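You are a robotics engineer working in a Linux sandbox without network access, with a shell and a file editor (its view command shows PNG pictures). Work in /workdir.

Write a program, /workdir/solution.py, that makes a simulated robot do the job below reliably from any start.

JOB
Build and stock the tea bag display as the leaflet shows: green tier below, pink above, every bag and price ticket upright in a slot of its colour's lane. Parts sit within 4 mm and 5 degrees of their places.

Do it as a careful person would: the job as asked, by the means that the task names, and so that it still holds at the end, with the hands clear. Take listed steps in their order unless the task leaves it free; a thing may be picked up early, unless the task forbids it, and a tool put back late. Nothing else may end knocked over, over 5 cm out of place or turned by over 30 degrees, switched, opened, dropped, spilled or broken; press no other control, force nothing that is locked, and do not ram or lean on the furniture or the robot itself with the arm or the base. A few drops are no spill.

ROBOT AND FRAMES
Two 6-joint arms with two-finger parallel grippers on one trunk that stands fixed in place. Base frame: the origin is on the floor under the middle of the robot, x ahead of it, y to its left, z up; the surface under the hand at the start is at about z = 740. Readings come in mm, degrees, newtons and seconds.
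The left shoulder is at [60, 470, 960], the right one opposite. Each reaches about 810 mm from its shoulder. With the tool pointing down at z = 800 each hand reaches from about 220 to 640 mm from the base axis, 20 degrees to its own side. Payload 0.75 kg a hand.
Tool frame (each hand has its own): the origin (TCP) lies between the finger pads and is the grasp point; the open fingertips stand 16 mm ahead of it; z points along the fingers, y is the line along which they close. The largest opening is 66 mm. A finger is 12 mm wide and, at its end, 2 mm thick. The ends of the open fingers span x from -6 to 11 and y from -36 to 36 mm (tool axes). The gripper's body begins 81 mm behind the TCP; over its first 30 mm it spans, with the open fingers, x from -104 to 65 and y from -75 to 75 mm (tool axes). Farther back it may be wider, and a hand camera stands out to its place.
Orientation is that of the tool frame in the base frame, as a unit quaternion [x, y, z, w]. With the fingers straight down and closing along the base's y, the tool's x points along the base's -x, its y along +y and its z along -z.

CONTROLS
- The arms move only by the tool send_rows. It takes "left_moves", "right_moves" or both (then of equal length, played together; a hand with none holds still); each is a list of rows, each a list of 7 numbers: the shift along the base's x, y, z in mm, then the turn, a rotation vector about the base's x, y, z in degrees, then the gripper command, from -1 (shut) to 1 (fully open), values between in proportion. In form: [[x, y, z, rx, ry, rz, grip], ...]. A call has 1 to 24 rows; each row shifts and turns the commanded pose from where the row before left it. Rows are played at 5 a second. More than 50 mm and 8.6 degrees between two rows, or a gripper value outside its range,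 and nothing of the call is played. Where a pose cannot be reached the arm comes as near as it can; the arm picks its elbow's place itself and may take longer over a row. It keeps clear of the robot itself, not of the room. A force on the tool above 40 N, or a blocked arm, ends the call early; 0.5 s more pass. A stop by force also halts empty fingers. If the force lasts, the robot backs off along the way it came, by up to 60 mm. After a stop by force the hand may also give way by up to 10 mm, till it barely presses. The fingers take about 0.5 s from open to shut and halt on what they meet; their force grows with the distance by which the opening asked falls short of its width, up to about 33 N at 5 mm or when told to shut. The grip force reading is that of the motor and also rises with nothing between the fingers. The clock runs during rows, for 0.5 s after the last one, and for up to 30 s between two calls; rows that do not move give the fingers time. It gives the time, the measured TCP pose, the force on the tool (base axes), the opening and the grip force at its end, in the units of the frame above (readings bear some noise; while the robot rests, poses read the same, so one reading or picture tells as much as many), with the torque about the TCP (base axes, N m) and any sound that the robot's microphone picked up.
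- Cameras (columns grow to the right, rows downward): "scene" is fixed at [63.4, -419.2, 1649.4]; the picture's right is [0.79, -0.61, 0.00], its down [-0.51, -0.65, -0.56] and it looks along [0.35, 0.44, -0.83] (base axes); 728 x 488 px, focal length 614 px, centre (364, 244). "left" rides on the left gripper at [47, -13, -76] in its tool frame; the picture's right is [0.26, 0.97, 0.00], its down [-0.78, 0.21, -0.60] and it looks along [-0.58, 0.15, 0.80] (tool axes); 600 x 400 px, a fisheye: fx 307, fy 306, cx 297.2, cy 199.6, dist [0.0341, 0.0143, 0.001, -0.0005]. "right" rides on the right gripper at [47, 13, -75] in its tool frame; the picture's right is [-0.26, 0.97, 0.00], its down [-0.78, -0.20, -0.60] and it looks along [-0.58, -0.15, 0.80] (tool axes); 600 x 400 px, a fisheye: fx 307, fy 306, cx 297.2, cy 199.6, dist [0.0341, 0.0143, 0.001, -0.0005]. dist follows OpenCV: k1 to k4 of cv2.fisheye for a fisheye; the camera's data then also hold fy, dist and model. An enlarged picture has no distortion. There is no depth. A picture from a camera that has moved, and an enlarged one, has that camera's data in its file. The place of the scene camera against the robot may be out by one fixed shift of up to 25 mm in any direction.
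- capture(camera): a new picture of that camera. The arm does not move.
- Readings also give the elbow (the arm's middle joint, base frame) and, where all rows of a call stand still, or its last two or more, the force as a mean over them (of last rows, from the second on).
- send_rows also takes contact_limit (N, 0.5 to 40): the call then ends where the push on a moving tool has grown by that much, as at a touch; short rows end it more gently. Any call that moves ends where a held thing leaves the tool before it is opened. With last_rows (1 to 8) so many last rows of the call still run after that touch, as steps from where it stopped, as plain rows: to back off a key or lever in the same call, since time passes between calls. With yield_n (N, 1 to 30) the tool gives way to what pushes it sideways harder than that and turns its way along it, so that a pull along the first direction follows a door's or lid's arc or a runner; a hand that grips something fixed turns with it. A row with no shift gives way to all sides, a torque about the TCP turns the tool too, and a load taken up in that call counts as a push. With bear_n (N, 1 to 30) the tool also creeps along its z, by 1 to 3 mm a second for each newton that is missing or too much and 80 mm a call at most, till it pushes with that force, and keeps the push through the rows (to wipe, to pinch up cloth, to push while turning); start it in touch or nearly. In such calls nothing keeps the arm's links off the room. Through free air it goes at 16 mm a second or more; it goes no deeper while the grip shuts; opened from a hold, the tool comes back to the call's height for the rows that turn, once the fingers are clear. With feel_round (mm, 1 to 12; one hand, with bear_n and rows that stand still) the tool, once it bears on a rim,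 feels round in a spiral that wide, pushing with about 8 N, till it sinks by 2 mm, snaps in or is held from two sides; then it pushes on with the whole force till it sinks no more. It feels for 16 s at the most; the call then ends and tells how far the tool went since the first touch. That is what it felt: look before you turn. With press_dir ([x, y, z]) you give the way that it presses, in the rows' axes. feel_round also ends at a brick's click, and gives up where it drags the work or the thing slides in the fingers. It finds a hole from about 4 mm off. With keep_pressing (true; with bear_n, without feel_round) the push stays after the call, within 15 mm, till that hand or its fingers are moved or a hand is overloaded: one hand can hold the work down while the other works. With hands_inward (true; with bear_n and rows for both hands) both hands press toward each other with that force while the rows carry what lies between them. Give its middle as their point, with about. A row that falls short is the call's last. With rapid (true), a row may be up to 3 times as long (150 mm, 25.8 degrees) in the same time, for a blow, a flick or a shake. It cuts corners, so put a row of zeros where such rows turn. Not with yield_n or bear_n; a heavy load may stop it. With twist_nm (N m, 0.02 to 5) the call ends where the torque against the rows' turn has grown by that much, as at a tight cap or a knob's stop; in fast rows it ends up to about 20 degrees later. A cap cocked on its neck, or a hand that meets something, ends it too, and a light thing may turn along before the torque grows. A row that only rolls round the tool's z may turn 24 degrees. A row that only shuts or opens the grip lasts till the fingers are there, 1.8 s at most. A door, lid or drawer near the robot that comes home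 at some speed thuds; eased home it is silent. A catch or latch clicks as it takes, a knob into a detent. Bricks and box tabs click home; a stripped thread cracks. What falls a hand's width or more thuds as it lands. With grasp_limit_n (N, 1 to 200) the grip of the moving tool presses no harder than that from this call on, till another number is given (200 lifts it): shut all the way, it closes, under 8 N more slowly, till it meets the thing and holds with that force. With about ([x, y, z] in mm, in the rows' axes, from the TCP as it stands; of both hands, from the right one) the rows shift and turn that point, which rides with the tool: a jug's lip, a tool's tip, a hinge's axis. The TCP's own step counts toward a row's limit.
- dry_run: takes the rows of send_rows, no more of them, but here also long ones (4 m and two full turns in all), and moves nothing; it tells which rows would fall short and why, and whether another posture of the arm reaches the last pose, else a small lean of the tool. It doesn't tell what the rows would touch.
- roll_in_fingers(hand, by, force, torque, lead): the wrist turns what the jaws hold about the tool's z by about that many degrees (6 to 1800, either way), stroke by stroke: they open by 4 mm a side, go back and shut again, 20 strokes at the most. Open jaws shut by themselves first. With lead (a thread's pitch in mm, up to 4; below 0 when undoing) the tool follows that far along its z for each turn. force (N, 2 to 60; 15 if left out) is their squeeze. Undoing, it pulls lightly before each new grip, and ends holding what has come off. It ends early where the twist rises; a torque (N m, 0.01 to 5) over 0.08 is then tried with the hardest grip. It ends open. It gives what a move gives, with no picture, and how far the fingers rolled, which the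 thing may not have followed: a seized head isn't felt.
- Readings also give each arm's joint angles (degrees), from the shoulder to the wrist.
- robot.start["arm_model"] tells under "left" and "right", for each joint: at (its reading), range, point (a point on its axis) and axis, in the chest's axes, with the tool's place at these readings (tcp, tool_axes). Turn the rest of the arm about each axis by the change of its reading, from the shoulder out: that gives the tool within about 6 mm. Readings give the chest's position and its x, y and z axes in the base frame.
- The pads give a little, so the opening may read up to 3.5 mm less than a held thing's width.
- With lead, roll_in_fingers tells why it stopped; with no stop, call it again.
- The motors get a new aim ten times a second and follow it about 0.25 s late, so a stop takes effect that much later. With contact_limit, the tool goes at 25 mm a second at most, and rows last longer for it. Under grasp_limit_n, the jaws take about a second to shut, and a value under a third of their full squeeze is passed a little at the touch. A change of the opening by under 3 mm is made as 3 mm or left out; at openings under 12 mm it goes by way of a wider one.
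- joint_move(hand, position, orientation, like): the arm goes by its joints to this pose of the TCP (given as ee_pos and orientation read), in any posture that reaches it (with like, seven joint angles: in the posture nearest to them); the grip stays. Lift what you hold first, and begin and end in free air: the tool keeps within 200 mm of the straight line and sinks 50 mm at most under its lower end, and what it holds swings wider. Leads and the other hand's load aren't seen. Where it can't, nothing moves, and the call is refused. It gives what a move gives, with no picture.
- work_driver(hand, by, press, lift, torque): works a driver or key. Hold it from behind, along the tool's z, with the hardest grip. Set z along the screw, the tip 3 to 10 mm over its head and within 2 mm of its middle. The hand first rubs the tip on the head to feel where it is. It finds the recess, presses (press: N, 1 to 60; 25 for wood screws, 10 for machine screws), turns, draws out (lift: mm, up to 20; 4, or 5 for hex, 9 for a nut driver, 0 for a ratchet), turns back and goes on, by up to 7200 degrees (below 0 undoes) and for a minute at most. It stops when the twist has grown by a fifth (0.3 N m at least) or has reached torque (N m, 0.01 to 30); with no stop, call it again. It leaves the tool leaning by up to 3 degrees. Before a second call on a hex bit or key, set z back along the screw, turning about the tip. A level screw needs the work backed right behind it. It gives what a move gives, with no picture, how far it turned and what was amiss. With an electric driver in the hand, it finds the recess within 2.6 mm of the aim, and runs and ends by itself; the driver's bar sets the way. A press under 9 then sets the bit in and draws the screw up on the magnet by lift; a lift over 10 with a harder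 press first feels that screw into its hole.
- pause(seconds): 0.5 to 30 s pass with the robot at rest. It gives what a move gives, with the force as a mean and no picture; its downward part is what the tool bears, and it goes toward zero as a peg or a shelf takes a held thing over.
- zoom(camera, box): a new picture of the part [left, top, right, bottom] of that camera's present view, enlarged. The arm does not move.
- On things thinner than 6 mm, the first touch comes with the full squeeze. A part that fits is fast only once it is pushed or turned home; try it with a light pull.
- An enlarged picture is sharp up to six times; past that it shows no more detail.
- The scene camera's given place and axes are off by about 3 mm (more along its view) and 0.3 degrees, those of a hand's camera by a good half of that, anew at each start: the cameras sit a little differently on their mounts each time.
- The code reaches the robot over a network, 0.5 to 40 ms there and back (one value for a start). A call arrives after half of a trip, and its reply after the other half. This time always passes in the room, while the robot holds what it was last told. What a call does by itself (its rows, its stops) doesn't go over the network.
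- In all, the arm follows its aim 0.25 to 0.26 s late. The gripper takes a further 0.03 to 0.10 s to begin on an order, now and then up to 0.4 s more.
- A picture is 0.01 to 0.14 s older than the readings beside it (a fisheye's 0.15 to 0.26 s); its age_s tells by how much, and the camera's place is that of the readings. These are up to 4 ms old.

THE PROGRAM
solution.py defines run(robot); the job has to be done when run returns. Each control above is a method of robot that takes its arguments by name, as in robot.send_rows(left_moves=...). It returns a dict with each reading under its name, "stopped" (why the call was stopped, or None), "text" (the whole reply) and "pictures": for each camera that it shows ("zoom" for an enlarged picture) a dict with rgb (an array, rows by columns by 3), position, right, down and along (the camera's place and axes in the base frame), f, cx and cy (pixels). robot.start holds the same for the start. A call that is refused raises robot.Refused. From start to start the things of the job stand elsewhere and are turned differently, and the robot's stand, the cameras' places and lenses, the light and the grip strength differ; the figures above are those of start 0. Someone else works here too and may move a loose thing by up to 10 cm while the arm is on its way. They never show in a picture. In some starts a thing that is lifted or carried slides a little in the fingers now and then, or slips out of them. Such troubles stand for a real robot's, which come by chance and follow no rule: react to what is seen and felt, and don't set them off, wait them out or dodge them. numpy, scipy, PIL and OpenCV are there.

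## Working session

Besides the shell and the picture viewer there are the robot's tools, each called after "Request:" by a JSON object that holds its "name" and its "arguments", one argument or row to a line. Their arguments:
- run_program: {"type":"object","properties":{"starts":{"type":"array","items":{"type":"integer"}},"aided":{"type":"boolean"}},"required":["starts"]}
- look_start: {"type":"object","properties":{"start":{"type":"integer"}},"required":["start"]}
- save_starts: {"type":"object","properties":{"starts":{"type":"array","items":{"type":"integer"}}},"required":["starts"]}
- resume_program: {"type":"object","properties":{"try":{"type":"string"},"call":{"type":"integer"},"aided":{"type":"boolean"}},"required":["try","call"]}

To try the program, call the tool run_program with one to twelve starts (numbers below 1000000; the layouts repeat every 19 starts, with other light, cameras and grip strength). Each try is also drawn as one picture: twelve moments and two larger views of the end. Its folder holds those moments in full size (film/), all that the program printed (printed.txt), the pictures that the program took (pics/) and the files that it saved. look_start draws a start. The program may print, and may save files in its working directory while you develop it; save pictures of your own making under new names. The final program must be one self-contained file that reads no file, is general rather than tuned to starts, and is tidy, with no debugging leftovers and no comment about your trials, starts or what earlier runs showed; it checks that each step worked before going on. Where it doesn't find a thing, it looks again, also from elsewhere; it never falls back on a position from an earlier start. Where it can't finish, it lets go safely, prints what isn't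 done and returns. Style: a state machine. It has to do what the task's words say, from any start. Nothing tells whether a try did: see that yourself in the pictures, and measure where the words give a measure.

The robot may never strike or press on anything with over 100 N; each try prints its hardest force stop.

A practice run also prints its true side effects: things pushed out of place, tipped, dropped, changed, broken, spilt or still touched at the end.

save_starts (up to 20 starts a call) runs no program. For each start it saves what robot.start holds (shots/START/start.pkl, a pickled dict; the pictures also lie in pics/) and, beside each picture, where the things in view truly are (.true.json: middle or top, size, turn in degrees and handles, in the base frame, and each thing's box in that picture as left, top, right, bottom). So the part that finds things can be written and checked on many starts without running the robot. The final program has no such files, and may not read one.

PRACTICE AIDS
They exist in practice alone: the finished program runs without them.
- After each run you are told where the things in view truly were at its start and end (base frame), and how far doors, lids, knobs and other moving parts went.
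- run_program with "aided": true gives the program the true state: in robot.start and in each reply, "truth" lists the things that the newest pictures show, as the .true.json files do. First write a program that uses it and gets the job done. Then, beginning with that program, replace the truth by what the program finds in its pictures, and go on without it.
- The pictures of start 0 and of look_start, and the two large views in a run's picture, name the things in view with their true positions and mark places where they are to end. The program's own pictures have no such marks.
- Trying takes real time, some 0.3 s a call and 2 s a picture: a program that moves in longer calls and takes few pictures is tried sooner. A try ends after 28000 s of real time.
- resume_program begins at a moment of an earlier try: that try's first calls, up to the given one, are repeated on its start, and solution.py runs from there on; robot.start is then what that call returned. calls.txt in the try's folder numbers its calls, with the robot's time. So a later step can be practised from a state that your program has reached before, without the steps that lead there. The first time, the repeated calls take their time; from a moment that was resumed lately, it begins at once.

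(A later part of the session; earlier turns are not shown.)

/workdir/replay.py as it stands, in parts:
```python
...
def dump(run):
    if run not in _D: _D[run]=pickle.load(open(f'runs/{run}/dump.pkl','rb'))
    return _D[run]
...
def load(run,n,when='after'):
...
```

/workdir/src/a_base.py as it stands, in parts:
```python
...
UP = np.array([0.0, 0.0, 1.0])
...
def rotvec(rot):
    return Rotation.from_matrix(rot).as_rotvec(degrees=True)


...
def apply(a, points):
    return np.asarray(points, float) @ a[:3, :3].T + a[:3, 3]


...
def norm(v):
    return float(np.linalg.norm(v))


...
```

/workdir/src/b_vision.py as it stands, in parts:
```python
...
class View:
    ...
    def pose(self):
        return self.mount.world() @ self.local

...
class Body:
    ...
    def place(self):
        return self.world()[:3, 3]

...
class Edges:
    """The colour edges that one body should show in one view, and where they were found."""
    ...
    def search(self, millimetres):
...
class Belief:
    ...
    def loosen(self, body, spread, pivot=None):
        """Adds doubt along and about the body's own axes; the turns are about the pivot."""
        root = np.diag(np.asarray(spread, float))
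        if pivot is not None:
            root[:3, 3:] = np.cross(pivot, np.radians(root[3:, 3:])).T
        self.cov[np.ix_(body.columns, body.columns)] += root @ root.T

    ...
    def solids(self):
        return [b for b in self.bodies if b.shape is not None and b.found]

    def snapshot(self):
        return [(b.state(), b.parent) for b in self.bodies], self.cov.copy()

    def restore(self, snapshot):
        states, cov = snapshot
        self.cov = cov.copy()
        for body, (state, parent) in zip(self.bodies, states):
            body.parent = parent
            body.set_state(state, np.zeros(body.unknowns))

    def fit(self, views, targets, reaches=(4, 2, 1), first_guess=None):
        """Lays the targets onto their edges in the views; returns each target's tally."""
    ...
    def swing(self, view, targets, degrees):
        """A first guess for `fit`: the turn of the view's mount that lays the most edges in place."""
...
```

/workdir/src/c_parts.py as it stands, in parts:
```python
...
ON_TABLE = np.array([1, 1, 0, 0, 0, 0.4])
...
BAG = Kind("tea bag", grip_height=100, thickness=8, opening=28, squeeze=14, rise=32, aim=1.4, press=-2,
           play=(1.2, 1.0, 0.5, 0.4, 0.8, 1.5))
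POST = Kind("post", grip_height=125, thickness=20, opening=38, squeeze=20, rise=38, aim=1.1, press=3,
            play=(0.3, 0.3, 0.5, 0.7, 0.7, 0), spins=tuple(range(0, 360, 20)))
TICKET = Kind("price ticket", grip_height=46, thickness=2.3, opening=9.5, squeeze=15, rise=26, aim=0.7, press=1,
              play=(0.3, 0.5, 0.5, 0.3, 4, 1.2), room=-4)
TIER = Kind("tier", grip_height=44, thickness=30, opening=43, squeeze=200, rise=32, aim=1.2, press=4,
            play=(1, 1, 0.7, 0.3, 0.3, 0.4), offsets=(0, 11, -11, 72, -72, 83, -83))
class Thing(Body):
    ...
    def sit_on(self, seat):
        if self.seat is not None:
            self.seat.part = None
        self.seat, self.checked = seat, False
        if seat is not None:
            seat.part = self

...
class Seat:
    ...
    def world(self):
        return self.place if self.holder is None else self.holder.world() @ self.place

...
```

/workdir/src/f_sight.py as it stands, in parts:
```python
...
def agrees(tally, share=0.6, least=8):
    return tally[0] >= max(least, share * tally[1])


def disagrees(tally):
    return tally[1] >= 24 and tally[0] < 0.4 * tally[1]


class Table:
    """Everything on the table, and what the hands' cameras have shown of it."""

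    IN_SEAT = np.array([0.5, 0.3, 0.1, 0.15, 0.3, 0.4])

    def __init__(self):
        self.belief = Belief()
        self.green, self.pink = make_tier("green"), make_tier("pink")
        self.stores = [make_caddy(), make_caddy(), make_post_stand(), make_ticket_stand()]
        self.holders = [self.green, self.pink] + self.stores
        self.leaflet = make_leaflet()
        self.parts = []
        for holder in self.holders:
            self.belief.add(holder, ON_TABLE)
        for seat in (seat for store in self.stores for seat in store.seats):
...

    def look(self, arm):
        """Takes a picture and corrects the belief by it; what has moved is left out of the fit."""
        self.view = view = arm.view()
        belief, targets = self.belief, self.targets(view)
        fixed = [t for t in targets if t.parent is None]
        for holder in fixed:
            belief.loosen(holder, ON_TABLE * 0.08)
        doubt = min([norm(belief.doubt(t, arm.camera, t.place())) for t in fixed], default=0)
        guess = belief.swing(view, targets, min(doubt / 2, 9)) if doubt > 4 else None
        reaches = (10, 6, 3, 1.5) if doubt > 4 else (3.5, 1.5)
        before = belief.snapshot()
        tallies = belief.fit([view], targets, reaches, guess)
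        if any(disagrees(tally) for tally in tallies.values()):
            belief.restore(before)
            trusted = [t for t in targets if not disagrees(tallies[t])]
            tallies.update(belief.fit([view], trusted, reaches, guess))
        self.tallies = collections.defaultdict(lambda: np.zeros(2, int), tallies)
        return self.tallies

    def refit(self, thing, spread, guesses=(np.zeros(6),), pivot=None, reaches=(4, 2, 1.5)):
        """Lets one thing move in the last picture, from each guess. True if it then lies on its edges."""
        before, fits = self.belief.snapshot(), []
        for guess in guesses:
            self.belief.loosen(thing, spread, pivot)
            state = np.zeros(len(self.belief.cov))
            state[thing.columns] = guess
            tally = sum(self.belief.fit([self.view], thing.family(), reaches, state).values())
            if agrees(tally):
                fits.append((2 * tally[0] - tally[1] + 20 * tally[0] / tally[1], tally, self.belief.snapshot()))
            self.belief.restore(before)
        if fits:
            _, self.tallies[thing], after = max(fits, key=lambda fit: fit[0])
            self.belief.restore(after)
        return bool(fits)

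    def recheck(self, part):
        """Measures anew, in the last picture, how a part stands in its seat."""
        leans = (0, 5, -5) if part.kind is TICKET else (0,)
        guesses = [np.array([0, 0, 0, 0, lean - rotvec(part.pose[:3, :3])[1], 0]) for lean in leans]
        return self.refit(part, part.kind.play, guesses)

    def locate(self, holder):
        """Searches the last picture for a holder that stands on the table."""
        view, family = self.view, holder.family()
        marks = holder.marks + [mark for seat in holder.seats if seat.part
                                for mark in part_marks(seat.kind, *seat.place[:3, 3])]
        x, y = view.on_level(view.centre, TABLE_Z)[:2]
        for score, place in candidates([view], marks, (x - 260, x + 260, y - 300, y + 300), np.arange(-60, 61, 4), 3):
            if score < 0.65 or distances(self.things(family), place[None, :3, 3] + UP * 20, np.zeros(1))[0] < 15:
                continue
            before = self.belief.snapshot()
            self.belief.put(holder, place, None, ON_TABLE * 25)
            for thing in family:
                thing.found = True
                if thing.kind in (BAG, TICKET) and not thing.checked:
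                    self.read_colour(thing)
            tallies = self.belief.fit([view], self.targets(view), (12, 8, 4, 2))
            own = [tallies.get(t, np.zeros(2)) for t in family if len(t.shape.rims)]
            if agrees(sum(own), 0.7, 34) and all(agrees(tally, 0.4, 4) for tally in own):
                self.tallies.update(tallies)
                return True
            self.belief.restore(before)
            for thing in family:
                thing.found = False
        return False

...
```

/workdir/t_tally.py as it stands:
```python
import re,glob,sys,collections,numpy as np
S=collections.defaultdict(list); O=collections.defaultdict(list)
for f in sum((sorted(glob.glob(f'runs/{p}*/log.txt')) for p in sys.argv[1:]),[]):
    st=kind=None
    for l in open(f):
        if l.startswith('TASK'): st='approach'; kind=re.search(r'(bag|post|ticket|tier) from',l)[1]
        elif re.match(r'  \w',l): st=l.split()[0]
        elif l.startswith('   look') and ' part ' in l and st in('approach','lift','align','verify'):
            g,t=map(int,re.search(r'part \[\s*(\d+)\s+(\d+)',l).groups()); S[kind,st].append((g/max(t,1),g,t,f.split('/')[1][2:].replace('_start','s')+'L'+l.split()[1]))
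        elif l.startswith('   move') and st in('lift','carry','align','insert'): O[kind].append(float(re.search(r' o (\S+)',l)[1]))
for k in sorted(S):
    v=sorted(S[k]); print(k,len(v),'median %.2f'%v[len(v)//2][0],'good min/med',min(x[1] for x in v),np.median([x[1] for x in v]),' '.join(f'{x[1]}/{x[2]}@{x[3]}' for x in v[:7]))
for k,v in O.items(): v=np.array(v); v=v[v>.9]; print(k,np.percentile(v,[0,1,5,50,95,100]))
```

View /tmp/m.png

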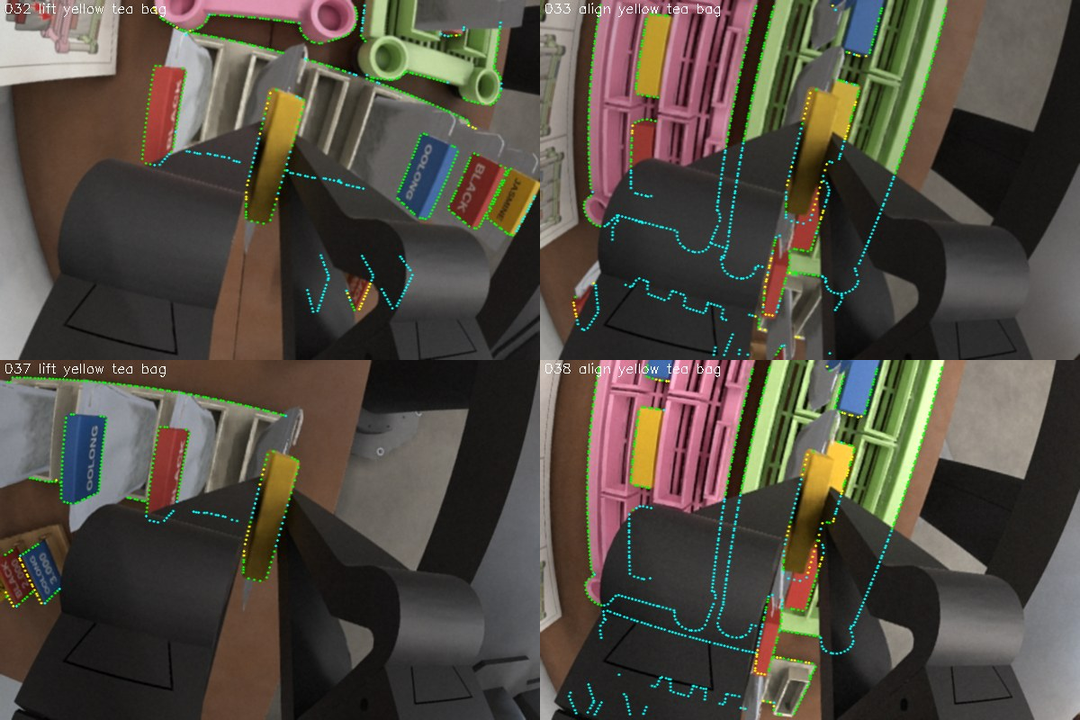

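```bash
cd /workdir
python3 - <<'E'
import re
s=open('src/f_sight.py').read()
a=s.index('    def look(self, arm):'); b=s.index('    def locate(self, holder):')
new='''    def look(self, arm):
        """Takes a picture and corrects the belief by it."""
        self.view = arm.view()
        self.register(arm)

    def register(self, arm):
        view, belief = self.view, self.belief
        targets = self.targets(view)
        fixed = [t for t in targets if t.parent is None]
        for holder in fixed:
            belief.loosen(holder, ON_TABLE * 0.08)
        doubt = min([norm(belief.doubt(t, arm.camera, t.place())) for t in fixed], default=0)
        before = belief.snapshot()
        if doubt > 4:
            self.tallies = self.fit_trusted(targets, self.WIDE, belief.swing(view, targets, min(doubt / 2, 9)))
        else:
            self.tallies = self.fit_trusted(targets, self.NARROW)
        if not agrees(self.tally(targets), 0.6):
            first, tallies, merit = belief.snapshot(), self.tallies, self.merit(targets)
            belief.restore(before)
            belief.loosen(arm.hand, arm.HAND_SPREAD * 2)
            for holder in fixed:
                belief.loosen(holder, ON_TABLE * 1.5)
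            self.tallies = self.fit_trusted(targets, self.WIDE, belief.swing(view, targets, 4))
            if self.merit(targets) < merit + 10:
                belief.restore(first)
                self.tallies = tallies
        for holder in fixed:
            if disagrees(self.tally(holder.family())):
                self.refit(holder, ON_TABLE * 4, reaches=self.WIDE, least=40)
        if arm.load is not None:
            slides = [np.array([0, 0, -down, 0, 0, 0]) for down in (0, 4, 8, 12)]
            self.refit(arm.load, self.SLIDE, slides, UP * arm.load.kind.grip_height, share=0.5, gain=6)

    def fit_trusted(self, targets, reaches, guess=None):
        """Fits the last picture, leaving out the things that are not where they were."""
        before = self.belief.snapshot()
        tallies = self.belief.fit([self.view], targets, reaches, guess)
        trusted = [t for t in targets if not disagrees(tallies[t])]
        if len(trusted) < len(targets):
            self.belief.restore(before)
            tallies.update(self.belief.fit([self.view], trusted, reaches, guess))
        return tallies

    def tally(self, things):
        return sum((self.tallies.get(t, 0) for t in things), np.zeros(2, int))

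    def merit(self, things):
        good, tested = self.tally(things)
        return 2 * good - tested + 20 * good / max(tested, 1)

    def refit(self, thing, spread, guesses=(np.zeros(6),), pivot=None, reaches=(4, 2, 1.5), share=0.6, least=8,
              gain=-np.inf):
        """Lets one thing move in the last picture, from each guess. True if it then lies on its edges.

        The new pose is kept only if its merit is higher by `gain`.
        """
        family, before, tallies = thing.family(), self.belief.snapshot(), self.tallies
        best = (self.merit(family) + gain, tallies, before)
        for guess in guesses:
            self.belief.restore(before)
            self.belief.loosen(thing, spread, pivot)
            state = np.zeros(len(self.belief.cov))
            state[thing.columns] = guess
            self.tallies = tallies | self.belief.fit([self.view], family, reaches, state)
            if agrees(self.tally(family), share, least) and self.merit(family) > best[0]:
                best = (self.merit(family), self.tallies, self.belief.snapshot())
        self.tallies = best[1]
        self.belief.restore(best[2])
        return agrees(self.tally(family), share, least)

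    def recheck(self, part):
        """Measures anew, in the last picture, how a part stands in its seat."""
        leans = (0, 5, -5, 10, -10) if part.kind is TICKET else (0,)
        guesses = [np.array([0, 0, 0, 0, lean - rotvec(part.pose[:3, :3])[1], 0]) for lean in leans]
        return self.refit(part, part.kind.play, guesses, share=0.5)

'''
s=s[:a]+new+s[b:]
s=s.replace('''    IN_SEAT = np.array([0.5, 0.3, 0.1, 0.15, 0.3, 0.4])
''','''    IN_SEAT = np.array([0.5, 0.3, 0.1, 0.15, 0.3, 0.4])
    SLIDE = (0.2, 0.7, 5, 0.7, 0.3, 0.3)
    NARROW, WIDE = (3.5, 1.5), (10, 6, 3, 1.5)
''')
open('src/f_sight.py','w').write(s)
E
cat > t_reg.py <<'E'
"""re-registers recorded looks with the present code; compares with the truth"""
from replay import *
KEY={BAG:'bag',POST:'post',TICKET:'ticket',TIER:'tier'}
states=sys.argv[1].split(',')
for run in sum((sorted(os.path.basename(p) for p in glob.glob(f'runs/{a}*')) for a in sys.argv[2:]),[]):
    D=dump(run); T=dict(D.get('truth',[])); out=[]
    for n,L in enumerate(D['looks']):
        if L['state'] not in states: continue
        res=[]
        for when in('after','before'):
            job,arm,part=load(run,n,when); t=job.table
            for p in t.parts+t.holders:
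                p.seat=None
                for s in p.seats: s.part=None
            for p in t.parts+t.holders:
                if isinstance(p.parent,Thing): p.sit_on(min((s for s in p.parent.seats if s.kind is p.kind),key=lambda s:norm(s.place[:3,3]-p.pose[:3,3])))
            arm.load=part if part.parent is arm.hand else None
            if when=='before': t.register(arm)
            es=[Edges(t.view,b,job.belief.solids()) for b in t.targets(t.view)]; es=[e for e in es if len(e.points)]
            for e in es: e.search(1.5)
            al=sum((e.tally() for e in es),np.zeros(2,int)); own=sum((e.tally() for e in es if e.body is part),np.zeros(2,int))
            def err(p):
                c=apply(p.world(),p.hull.middle); ts=[x for x in T.get(L['call'],[]) if KEY[p.kind] in x['name']]
                x=min(ts,key=lambda x:norm(x['centre']-c)) if ts else None
                return x['centre']-c if x and norm(x['centre']-c)<22 else None
            near=sorted((p for p in t.parts+t.holders[:2] if p is not part and err(p) is not None),key=lambda p:norm(p.place()-part.place()))[:3]
            e=err(part)-np.median([err(p) for p in near],0) if err(part) is not None and near else None
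            res.append((al,own,e,part.place()))
        ch=res[1][3]-res[0][3]
        if norm(ch)>1.2 or (res[1][2] is not None and norm(res[1][2])>3.5): print(run[2:],f'L{n}',KEY[part.kind],L['state'],*[f'{r[0]}{r[1]} e{None if r[2] is None else r[2].round(1)}' for r in res],'ch',ch.round(1),flush=True)
E
(./py t_reg.py lift,align 017_start2 017_start5 018_start15 018_start4 018_start10 > o1.txt 2>&1 &  python3 t_reg.py lift,align 018_start6 018_start8 018_start7 018_start14 > o2.txt 2>&1; wait); cat o1.txt o2.txt | sed 's/  */ /g; s/\[ /[/g'
```

```text
7_start2 L26 tier align [112 312][88 253] e[1.6 -0.6 -2.6] [230 330][206 255] e[1.6 -0.6 0.1] ch [-0.1 0.1 -2.7]
7_start2 L38 bag align [345 430][8 23] e[0.6 -0.6 -7.6] [359 435][18 23] e[0.4 -0.5 -2.7] ch [0.2 -0.3 -4.8]
7_start2 L42 bag align [437 453][21 25] e[0.1 0.1 -4.7] [437 453][21 25] e[0.1 0.1 -4.7] ch [-0. 0. 0.]
7_start2 L57 post lift [245 257][23 26] e[-0.4 0.8 0.5] [246 256][25 27] e[-0.8 0.6 1.8] ch [0.2 0.1 -1.3]
7_start2 L65 post lift [169 192][14 18] eNone [173 194][19 20] eNone ch [0.5 0.3 -3.5]
7_start2 L100 ticket align [157 172][9 18] eNone [165 171][17 17] eNone ch [0.2 0.1 -2.1]
7_start5 L42 bag align [351 380][21 24] e[-1.5 -0.8 -3.5] [351 379][21 24] e[-1.5 -0.8 -3.5] ch [-0. 0. 0.]
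7_start5 L74 post lift [69 81][14 25] e[0.4 2.8 0.3] [81 83][26 27] e[-0.4 2.3 1.2] ch [1.2 1. -0.9]
7_start5 L75 post align [316 368][11 25] e[-0.7 0.9 -0.3] [334 371][25 26] e[-0.5 0.1 2. ] ch [-0.6 1.2 -2.3]
8_start15 L13 tier lift [84 197][84 197] e[3.1 2.7 -4.2] [166 203][166 203] e[1.7 2. -0.1] ch [0.6 -0.3 -4.1]
8_start15 L14 tier align [93 201][93 201] e[3.6 2.2 -4.5] [137 228][135 224] e[2.4 1.7 -0.4] ch [1.6 1. -4.1]
8_start15 L35 bag lift [298 461][16 20] e[-0.1 -0.9 -0. ] [298 457][18 19] e[-0.1 -1. -2.3] ch [-0. 0.1 2.3]
8_start15 L36 bag align [268 338][18 21] e[0.8 -1.8 -0.4] [271 339][23 24] e[0.7 -1.7 -2.1] ch [0.1 -0.3 1.7]
8_start15 L47 post lift [106 142][10 16] e[0.1 0.8 -0.3] [112 143][16 17] e[0.1 0.9 7.2] ch [-0.1 -0.1 -7.6]
8_start15 L55 post lift [122 130][20 27] e[-0.2 0.9 -0.1] [126 128][24 25] e[-0.3 1.3 2. ] ch [0.1 -0.1 -2.1]
8_start15 L60 post align [304 337][14 20] eNone [309 340][19 21] eNone ch [0.2 -0.2 -5.7]
8_start4 L11 tier lift [41 376][37 308] e[0.4 -2.7 -0.2] [152 388][150 320] e[1.3 -4.4 1.7] ch [-0.8 1.7 -1.9]
8_start4 L13 tier lift [111 170][111 170] e[-4.1 0.9 -0. ] [111 170][111 170] e[-4.1 0.9 -0. ] ch [0. 0. 0.]
8_start4 L14 tier align [55 195][55 195] e[-7.6 13.4 -2.7] [130 198][130 198] e[-7.5 13.1 0.8] ch [-0.1 0.6 -3.6]
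8_start4 L16 tier align [132 268][132 265] e[-1.3 11.5 0.8] [173 271][173 268] e[-1.4 1.8 1.7] ch [-0.2 3.2 -0.9]
8_start4 L19 tier lift [126 262][126 253] e[-5.8 5. -0. ] [189 268][189 260] e[-6.2 11.4 -0.2] ch [0.4 -6.4 0.2]
8_start4 L20 tier align [168 392][147 314] e[-5.5 7.3 -0.5] [228 391][206 315] e[-5.8 14. -0.8] ch [0.3 -6.8 0.2]
8_start4 L24 bag align [327 465][22 36] e[-6.8 8.7 -1. ] [407 465][22 36] e[-0.4 0.3 -1. ] ch [-1.3 1.2 -0. ]
8_start4 L27 bag lift [327 514][23 29] e[0.5 0.5 0.2] [476 529][24 29] e[0.4 0.4 -0. ] ch [1.6 -3.6 0.3]
8_start4 L28 bag align [295 417][21 24] e[2.5 -1.8 -0.5] [391 418][21 24] e[1.2 -0. -1.7] ch [-0.2 -0.5 1.2]
8_start4 L33 bag align [327 399][5 23] e[1.2 0.1 -7.6] [344 401][22 23] e[0.9 0.2 -2.2] ch [0.5 -0. -5.4]
8_start4 L36 bag lift [367 419][14 30] e[0. -0.3 0.9] [381 421][28 33] e[0. 0.4 -0.9] ch [0.1 -0.9 1.8]
8_start4 L37 bag align [383 418][17 24] e[1.6 -1.9 0.8] [386 418][20 24] e[1.5 -1.4 -0.4] ch [0.2 -0.5 1.2]
8_start4 L52 post lift [164 196][19 29] eNone [168 196][23 28] eNone ch [-0.1 -1.2 -1.6]
8_start4 L53 post align [451 513][19 26] eNone [455 514][23 28] eNone ch [0.6 0.6 -1.1]
8_start4 L56 post lift [105 111][13 18] e[1.3 1.3 0.4] [106 109][14 16] e[1.5 1.6 2.2] ch [-0.2 -0.5 -1.8]
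8_start4 L57 post align [202 218][9 15] e[-0.7 -0.2 -0.2] [202 215][9 12] e[-0.6 -0.4 1.5] ch [-0. 0.1 -1.7]
8_start4 L60 post lift [118 137][17 25] eNone [118 131][17 19] eNone ch [0.1 0.1 -4.9]
8_start4 L75 bag align [157 199][13 24] e[0.8 -0.1 -4.9] [167 199][21 23] e[0.8 -0.2 -1.8] ch [0. 0.2 -3.1]
8_start4 L83 bag align [191 255][11 41] e[0.2 -0.9 -6.6] [209 255][27 38] e[0.2 -0.9 -0.8] ch [0. 0. -5.8]
8_start4 L103 ticket lift [51 75][9 29] eNone [57 68][15 22] eNone ch [0.4 -1.9 -1.9]
8_start10 L23 bag lift [323 480][9 19] e[1.2 -0.5 -0.3] [332 482][20 23] e[1.1 -1.1 -2.7] ch [0.1 0.5 2.4]
8_start10 L24 bag align [332 367][13 19] e[0.3 0.5 0.7] [335 364][18 20] e[0.3 -0.2 -1. ] ch [0.1 0.6 1.7]
8_start10 L39 bag lift [335 440][21 25] e[1.2 0.6 0.4] [333 426][22 22] e[1.1 1. -2. ] ch [0.3 -0.4 2.4]
8_start10 L40 bag align [329 355][18 26] e[1.3 -0.8 0.3] [337 356][26 27] e[1.2 -0.4 -1.6] ch [0.2 -0.4 1.9]
8_start10 L43 bag lift [284 426][30 39] e[1.9 1.7 0.1] [283 423][28 37] e[1.9 1.6 -1.7] ch [-0.1 0.2 1.8]
8_start10 L44 bag align [374 446][22 35] e[0.5 0. 0.4] [383 445][30 34] e[0.3 -0.3 -1.2] ch [0.2 0.4 1.6]
8_start10 L59 post lift [114 119][19 21] e[-0.3 0. 0.4] [115 119][20 21] e[-0.2 0. 1.6] ch [-0.2 -0. -1.3]
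8_start10 L77 bag lift [215 345][10 44] e[0.9 0.7 1.8] [235 338][30 39] e[1. 0.6 -3.1] ch [-0.1 0. 4.9]
8_start10 L78 bag align [178 251][10 31] e[0.3 0.2 2.8] [188 246][22 34] e[0.4 0.1 -1.9] ch [-0. 0. 4.7]
8_start10 L81 bag lift [235 257][29 37] e[-0. -0.6 -0.1] [240 257][34 37] e[-0.1 -0.2 -1.7] ch [0. -0.4 1.6]
8_start10 L85 bag lift [268 345][23 36] e[-0.6 -0.5 1.4] [273 341][28 33] e[-0.6 -0.5 -0.4] ch [-0.1 0. 1.9]
8_start10 L86 bag align [190 244][28 42] e[-0.8 -0.8 -0.5] [193 244][32 42] e[-0.5 -1. -1.6] ch [-0.1 0.1 1.7]
8_start10 L95 ticket align [90 200][0 14] eNone [163 183][0 14] eNone ch [0.4 -1.1 -2.7]
8_start10 L99 ticket align [108 149][19 38] eNone [107 150][17 38] eNone ch [0.2 0.2 -2.5]
8_start6 L11 tier lift [201 285][195 275] e[-2.5 -0.7 3.5] [201 285][195 275] e[-2.5 -0.7 3.5] ch [-0. 0. 0.]
8_start6 L16 tier align [174 373][172 277] e[-2.4 -1.5 3.8] [192 372][190 277] e[-2.5 -1.5 4.2] ch [0.2 0. -0.4]
8_start6 L23 bag lift [359 425][21 30] e[0.5 -0.2 1.2] [363 426][25 32] e[0.5 -0.2 -0.5] ch [-0. -0. 1.7]
8_start6 L24 bag align [328 386][15 24] e[0.6 -0.4 -1.3] [330 385][17 24] e[0.6 -0.4 -2.8] ch [-0. 0. 1.4]
8_start6 L48 post lift [201 224][24 29] eNone [202 221][25 26] eNone ch [0.3 0.1 -1.3]
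8_start6 L52 post lift [152 171][10 18] e[-0.8 0.6 -0.4] [156 169][10 12] e[-0.8 0.6 2.8] ch [0. 0.2 -3.1]
8_start6 L66 bag lift [154 255][17 22] e[0. 0.1 -0.2] [162 262][25 29] e[-0.1 -0.7 -2.3] ch [0.2 0.7 2.1]
8_start6 L78 bag lift [167 193][16 24] e[-1.1 0.8 -0.1] [171 190][20 21] e[-1.2 0.4 -1.9] ch [0.1 0.4 1.7]
8_start6 L82 bag lift [193 216][22 34] e[-0.9 0.4 0.6] [198 216][27 35] e[-0.9 -0.1 -0.7] ch [0. 0.7 1.2]
8_start6 L87 bag align [213 262][29 36] e[0.9 0. -0.6] [217 261][33 35] e[0.8 -0.1 -1.8] ch [-0. 0.2 1.2]
8_start8 L23 tier lift [151 190][151 189] e[-3.6 -0.5 0.3] [151 190][151 189] e[-3.6 -0.5 0.3] ch [-0. -0. 0.]
8_start8 L26 tier align [97 316][68 247] e[2.3 -0.1 -6.4] [248 337][219 252] e[2.4 -1.2 0.4] ch [-0.1 1.4 -6.8]
8_start8 L66 post lift [135 152][17 21] eNone [137 151][19 20] eNone ch [0.1 0. -3.6]
8_start8 L88 bag lift [212 234][16 29] e[-1.7 -2.3 -0.1] [217 230][22 27] e[-1.8 -2.4 -1.7] ch [0.1 0.2 1.6]
8_start8 L89 bag align [140 167][13 28] e[0.1 0.4 -5. ] [150 163][23 24] e[0.2 0.3 -1.7] ch [0. 0.1 -3.3]
8_start7 L49 post align [301 337][18 20] e[0.4 1.4 0.7] [302 337][19 20] e[0.4 1.2 3.8] ch [0. 0.3 -3.1]
8_start7 L52 post lift [403 426][16 18] e[1.1 -0.9 0.9] [402 425][14 17] e[1.1 -0.8 2. ] ch [-0.1 -0.4 -1.1]
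8_start7 L64 post lift [165 201][21 25] eNone [171 204][26 26] eNone ch [0.4 -0.4 -4.4]
8_start7 L65 post align [476 529][23 28] eNone [477 528][23 26] eNone ch [0.2 0.3 -2.3]
8_start7 L82 bag lift [213 257][15 26] e[-0.7 -0.4 0.9] [220 254][22 24] e[-0.7 0.3 -0.9] ch [0.1 -0.9 1.8]
8_start7 L90 bag lift [289 334][20 26] e[-0.5 0.4 1.3] [286 329][23 28] e[-0.6 0. -1. ] ch [0.1 0.5 2.3]
8_start7 L91 bag align [214 266][21 30] e[0.3 1.3 0.4] [221 266][28 33] e[0.2 0.9 -1.7] ch [0.1 0.5 2. ]
8_start14 L32 bag lift [293 332][24 27] e[0.1 -0.6 -0.1] [290 340][24 26] e[-0. -0.3 -1.7] ch [0.2 -0.3 1.5]
8_start14 L33 bag align [422 481][20 24] e[-1.2 0.4 -2.4] [425 481][22 23] e[-1.2 0.7 -3.7] ch [0. -0.4 1.3]
8_start14 L48 post lift [271 326][15 21] e[-0.8 0.9 0.1] [277 328][21 22] e[-0.6 1. 3.4] ch [-0.2 0.1 -3.3]
8_start14 L49 post align [252 313][16 21] e[-0.5 0.5 -1.9] [256 316][20 21] e[-0.6 0.4 1.7] ch [0.1 0. -3.6]
8_start14 L56 post lift [230 282][15 19] e[-0.7 -0.7 0.8] [232 283][19 20] e[-0.6 -0.4 3.3] ch [0.1 -0.1 -2.5]
8_start14 L57 post align [374 433][14 23] e[-1.1 0.2 -1.8] [378 433][18 23] e[-0.9 0.1 0.8] ch [0. -0.2 -2.5]
8_start14 L60 post lift [80 103][16 21] eNone [82 102][18 20] eNone ch [-0.1 0. -2.9]
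8_start14 L61 post align [353 395][13 22] eNone [357 396][16 22] eNone ch [-0.1 0.1 -2. ]
8_start14 L64 post lift [66 90][12 21] eNone [72 89][18 20] eNone ch [0. 0.2 -2.9]
8_start14 L65 post align [245 275][12 22] eNone [252 274][18 20] eNone ch [0.3 0.2 -3.7]
8_start14 L78 bag lift [195 233][20 40] e[0.7 0.4 0.4] [202 234][27 41] e[0.8 0.3 -1.4] ch [-0.2 0. 1.8]
8_start14 L79 bag align [153 229][15 37] e[1.1 1.1 -0.2] [155 223][21 37] e[1.2 1. -1.8] ch [-0.2 0.1 1.6]
```

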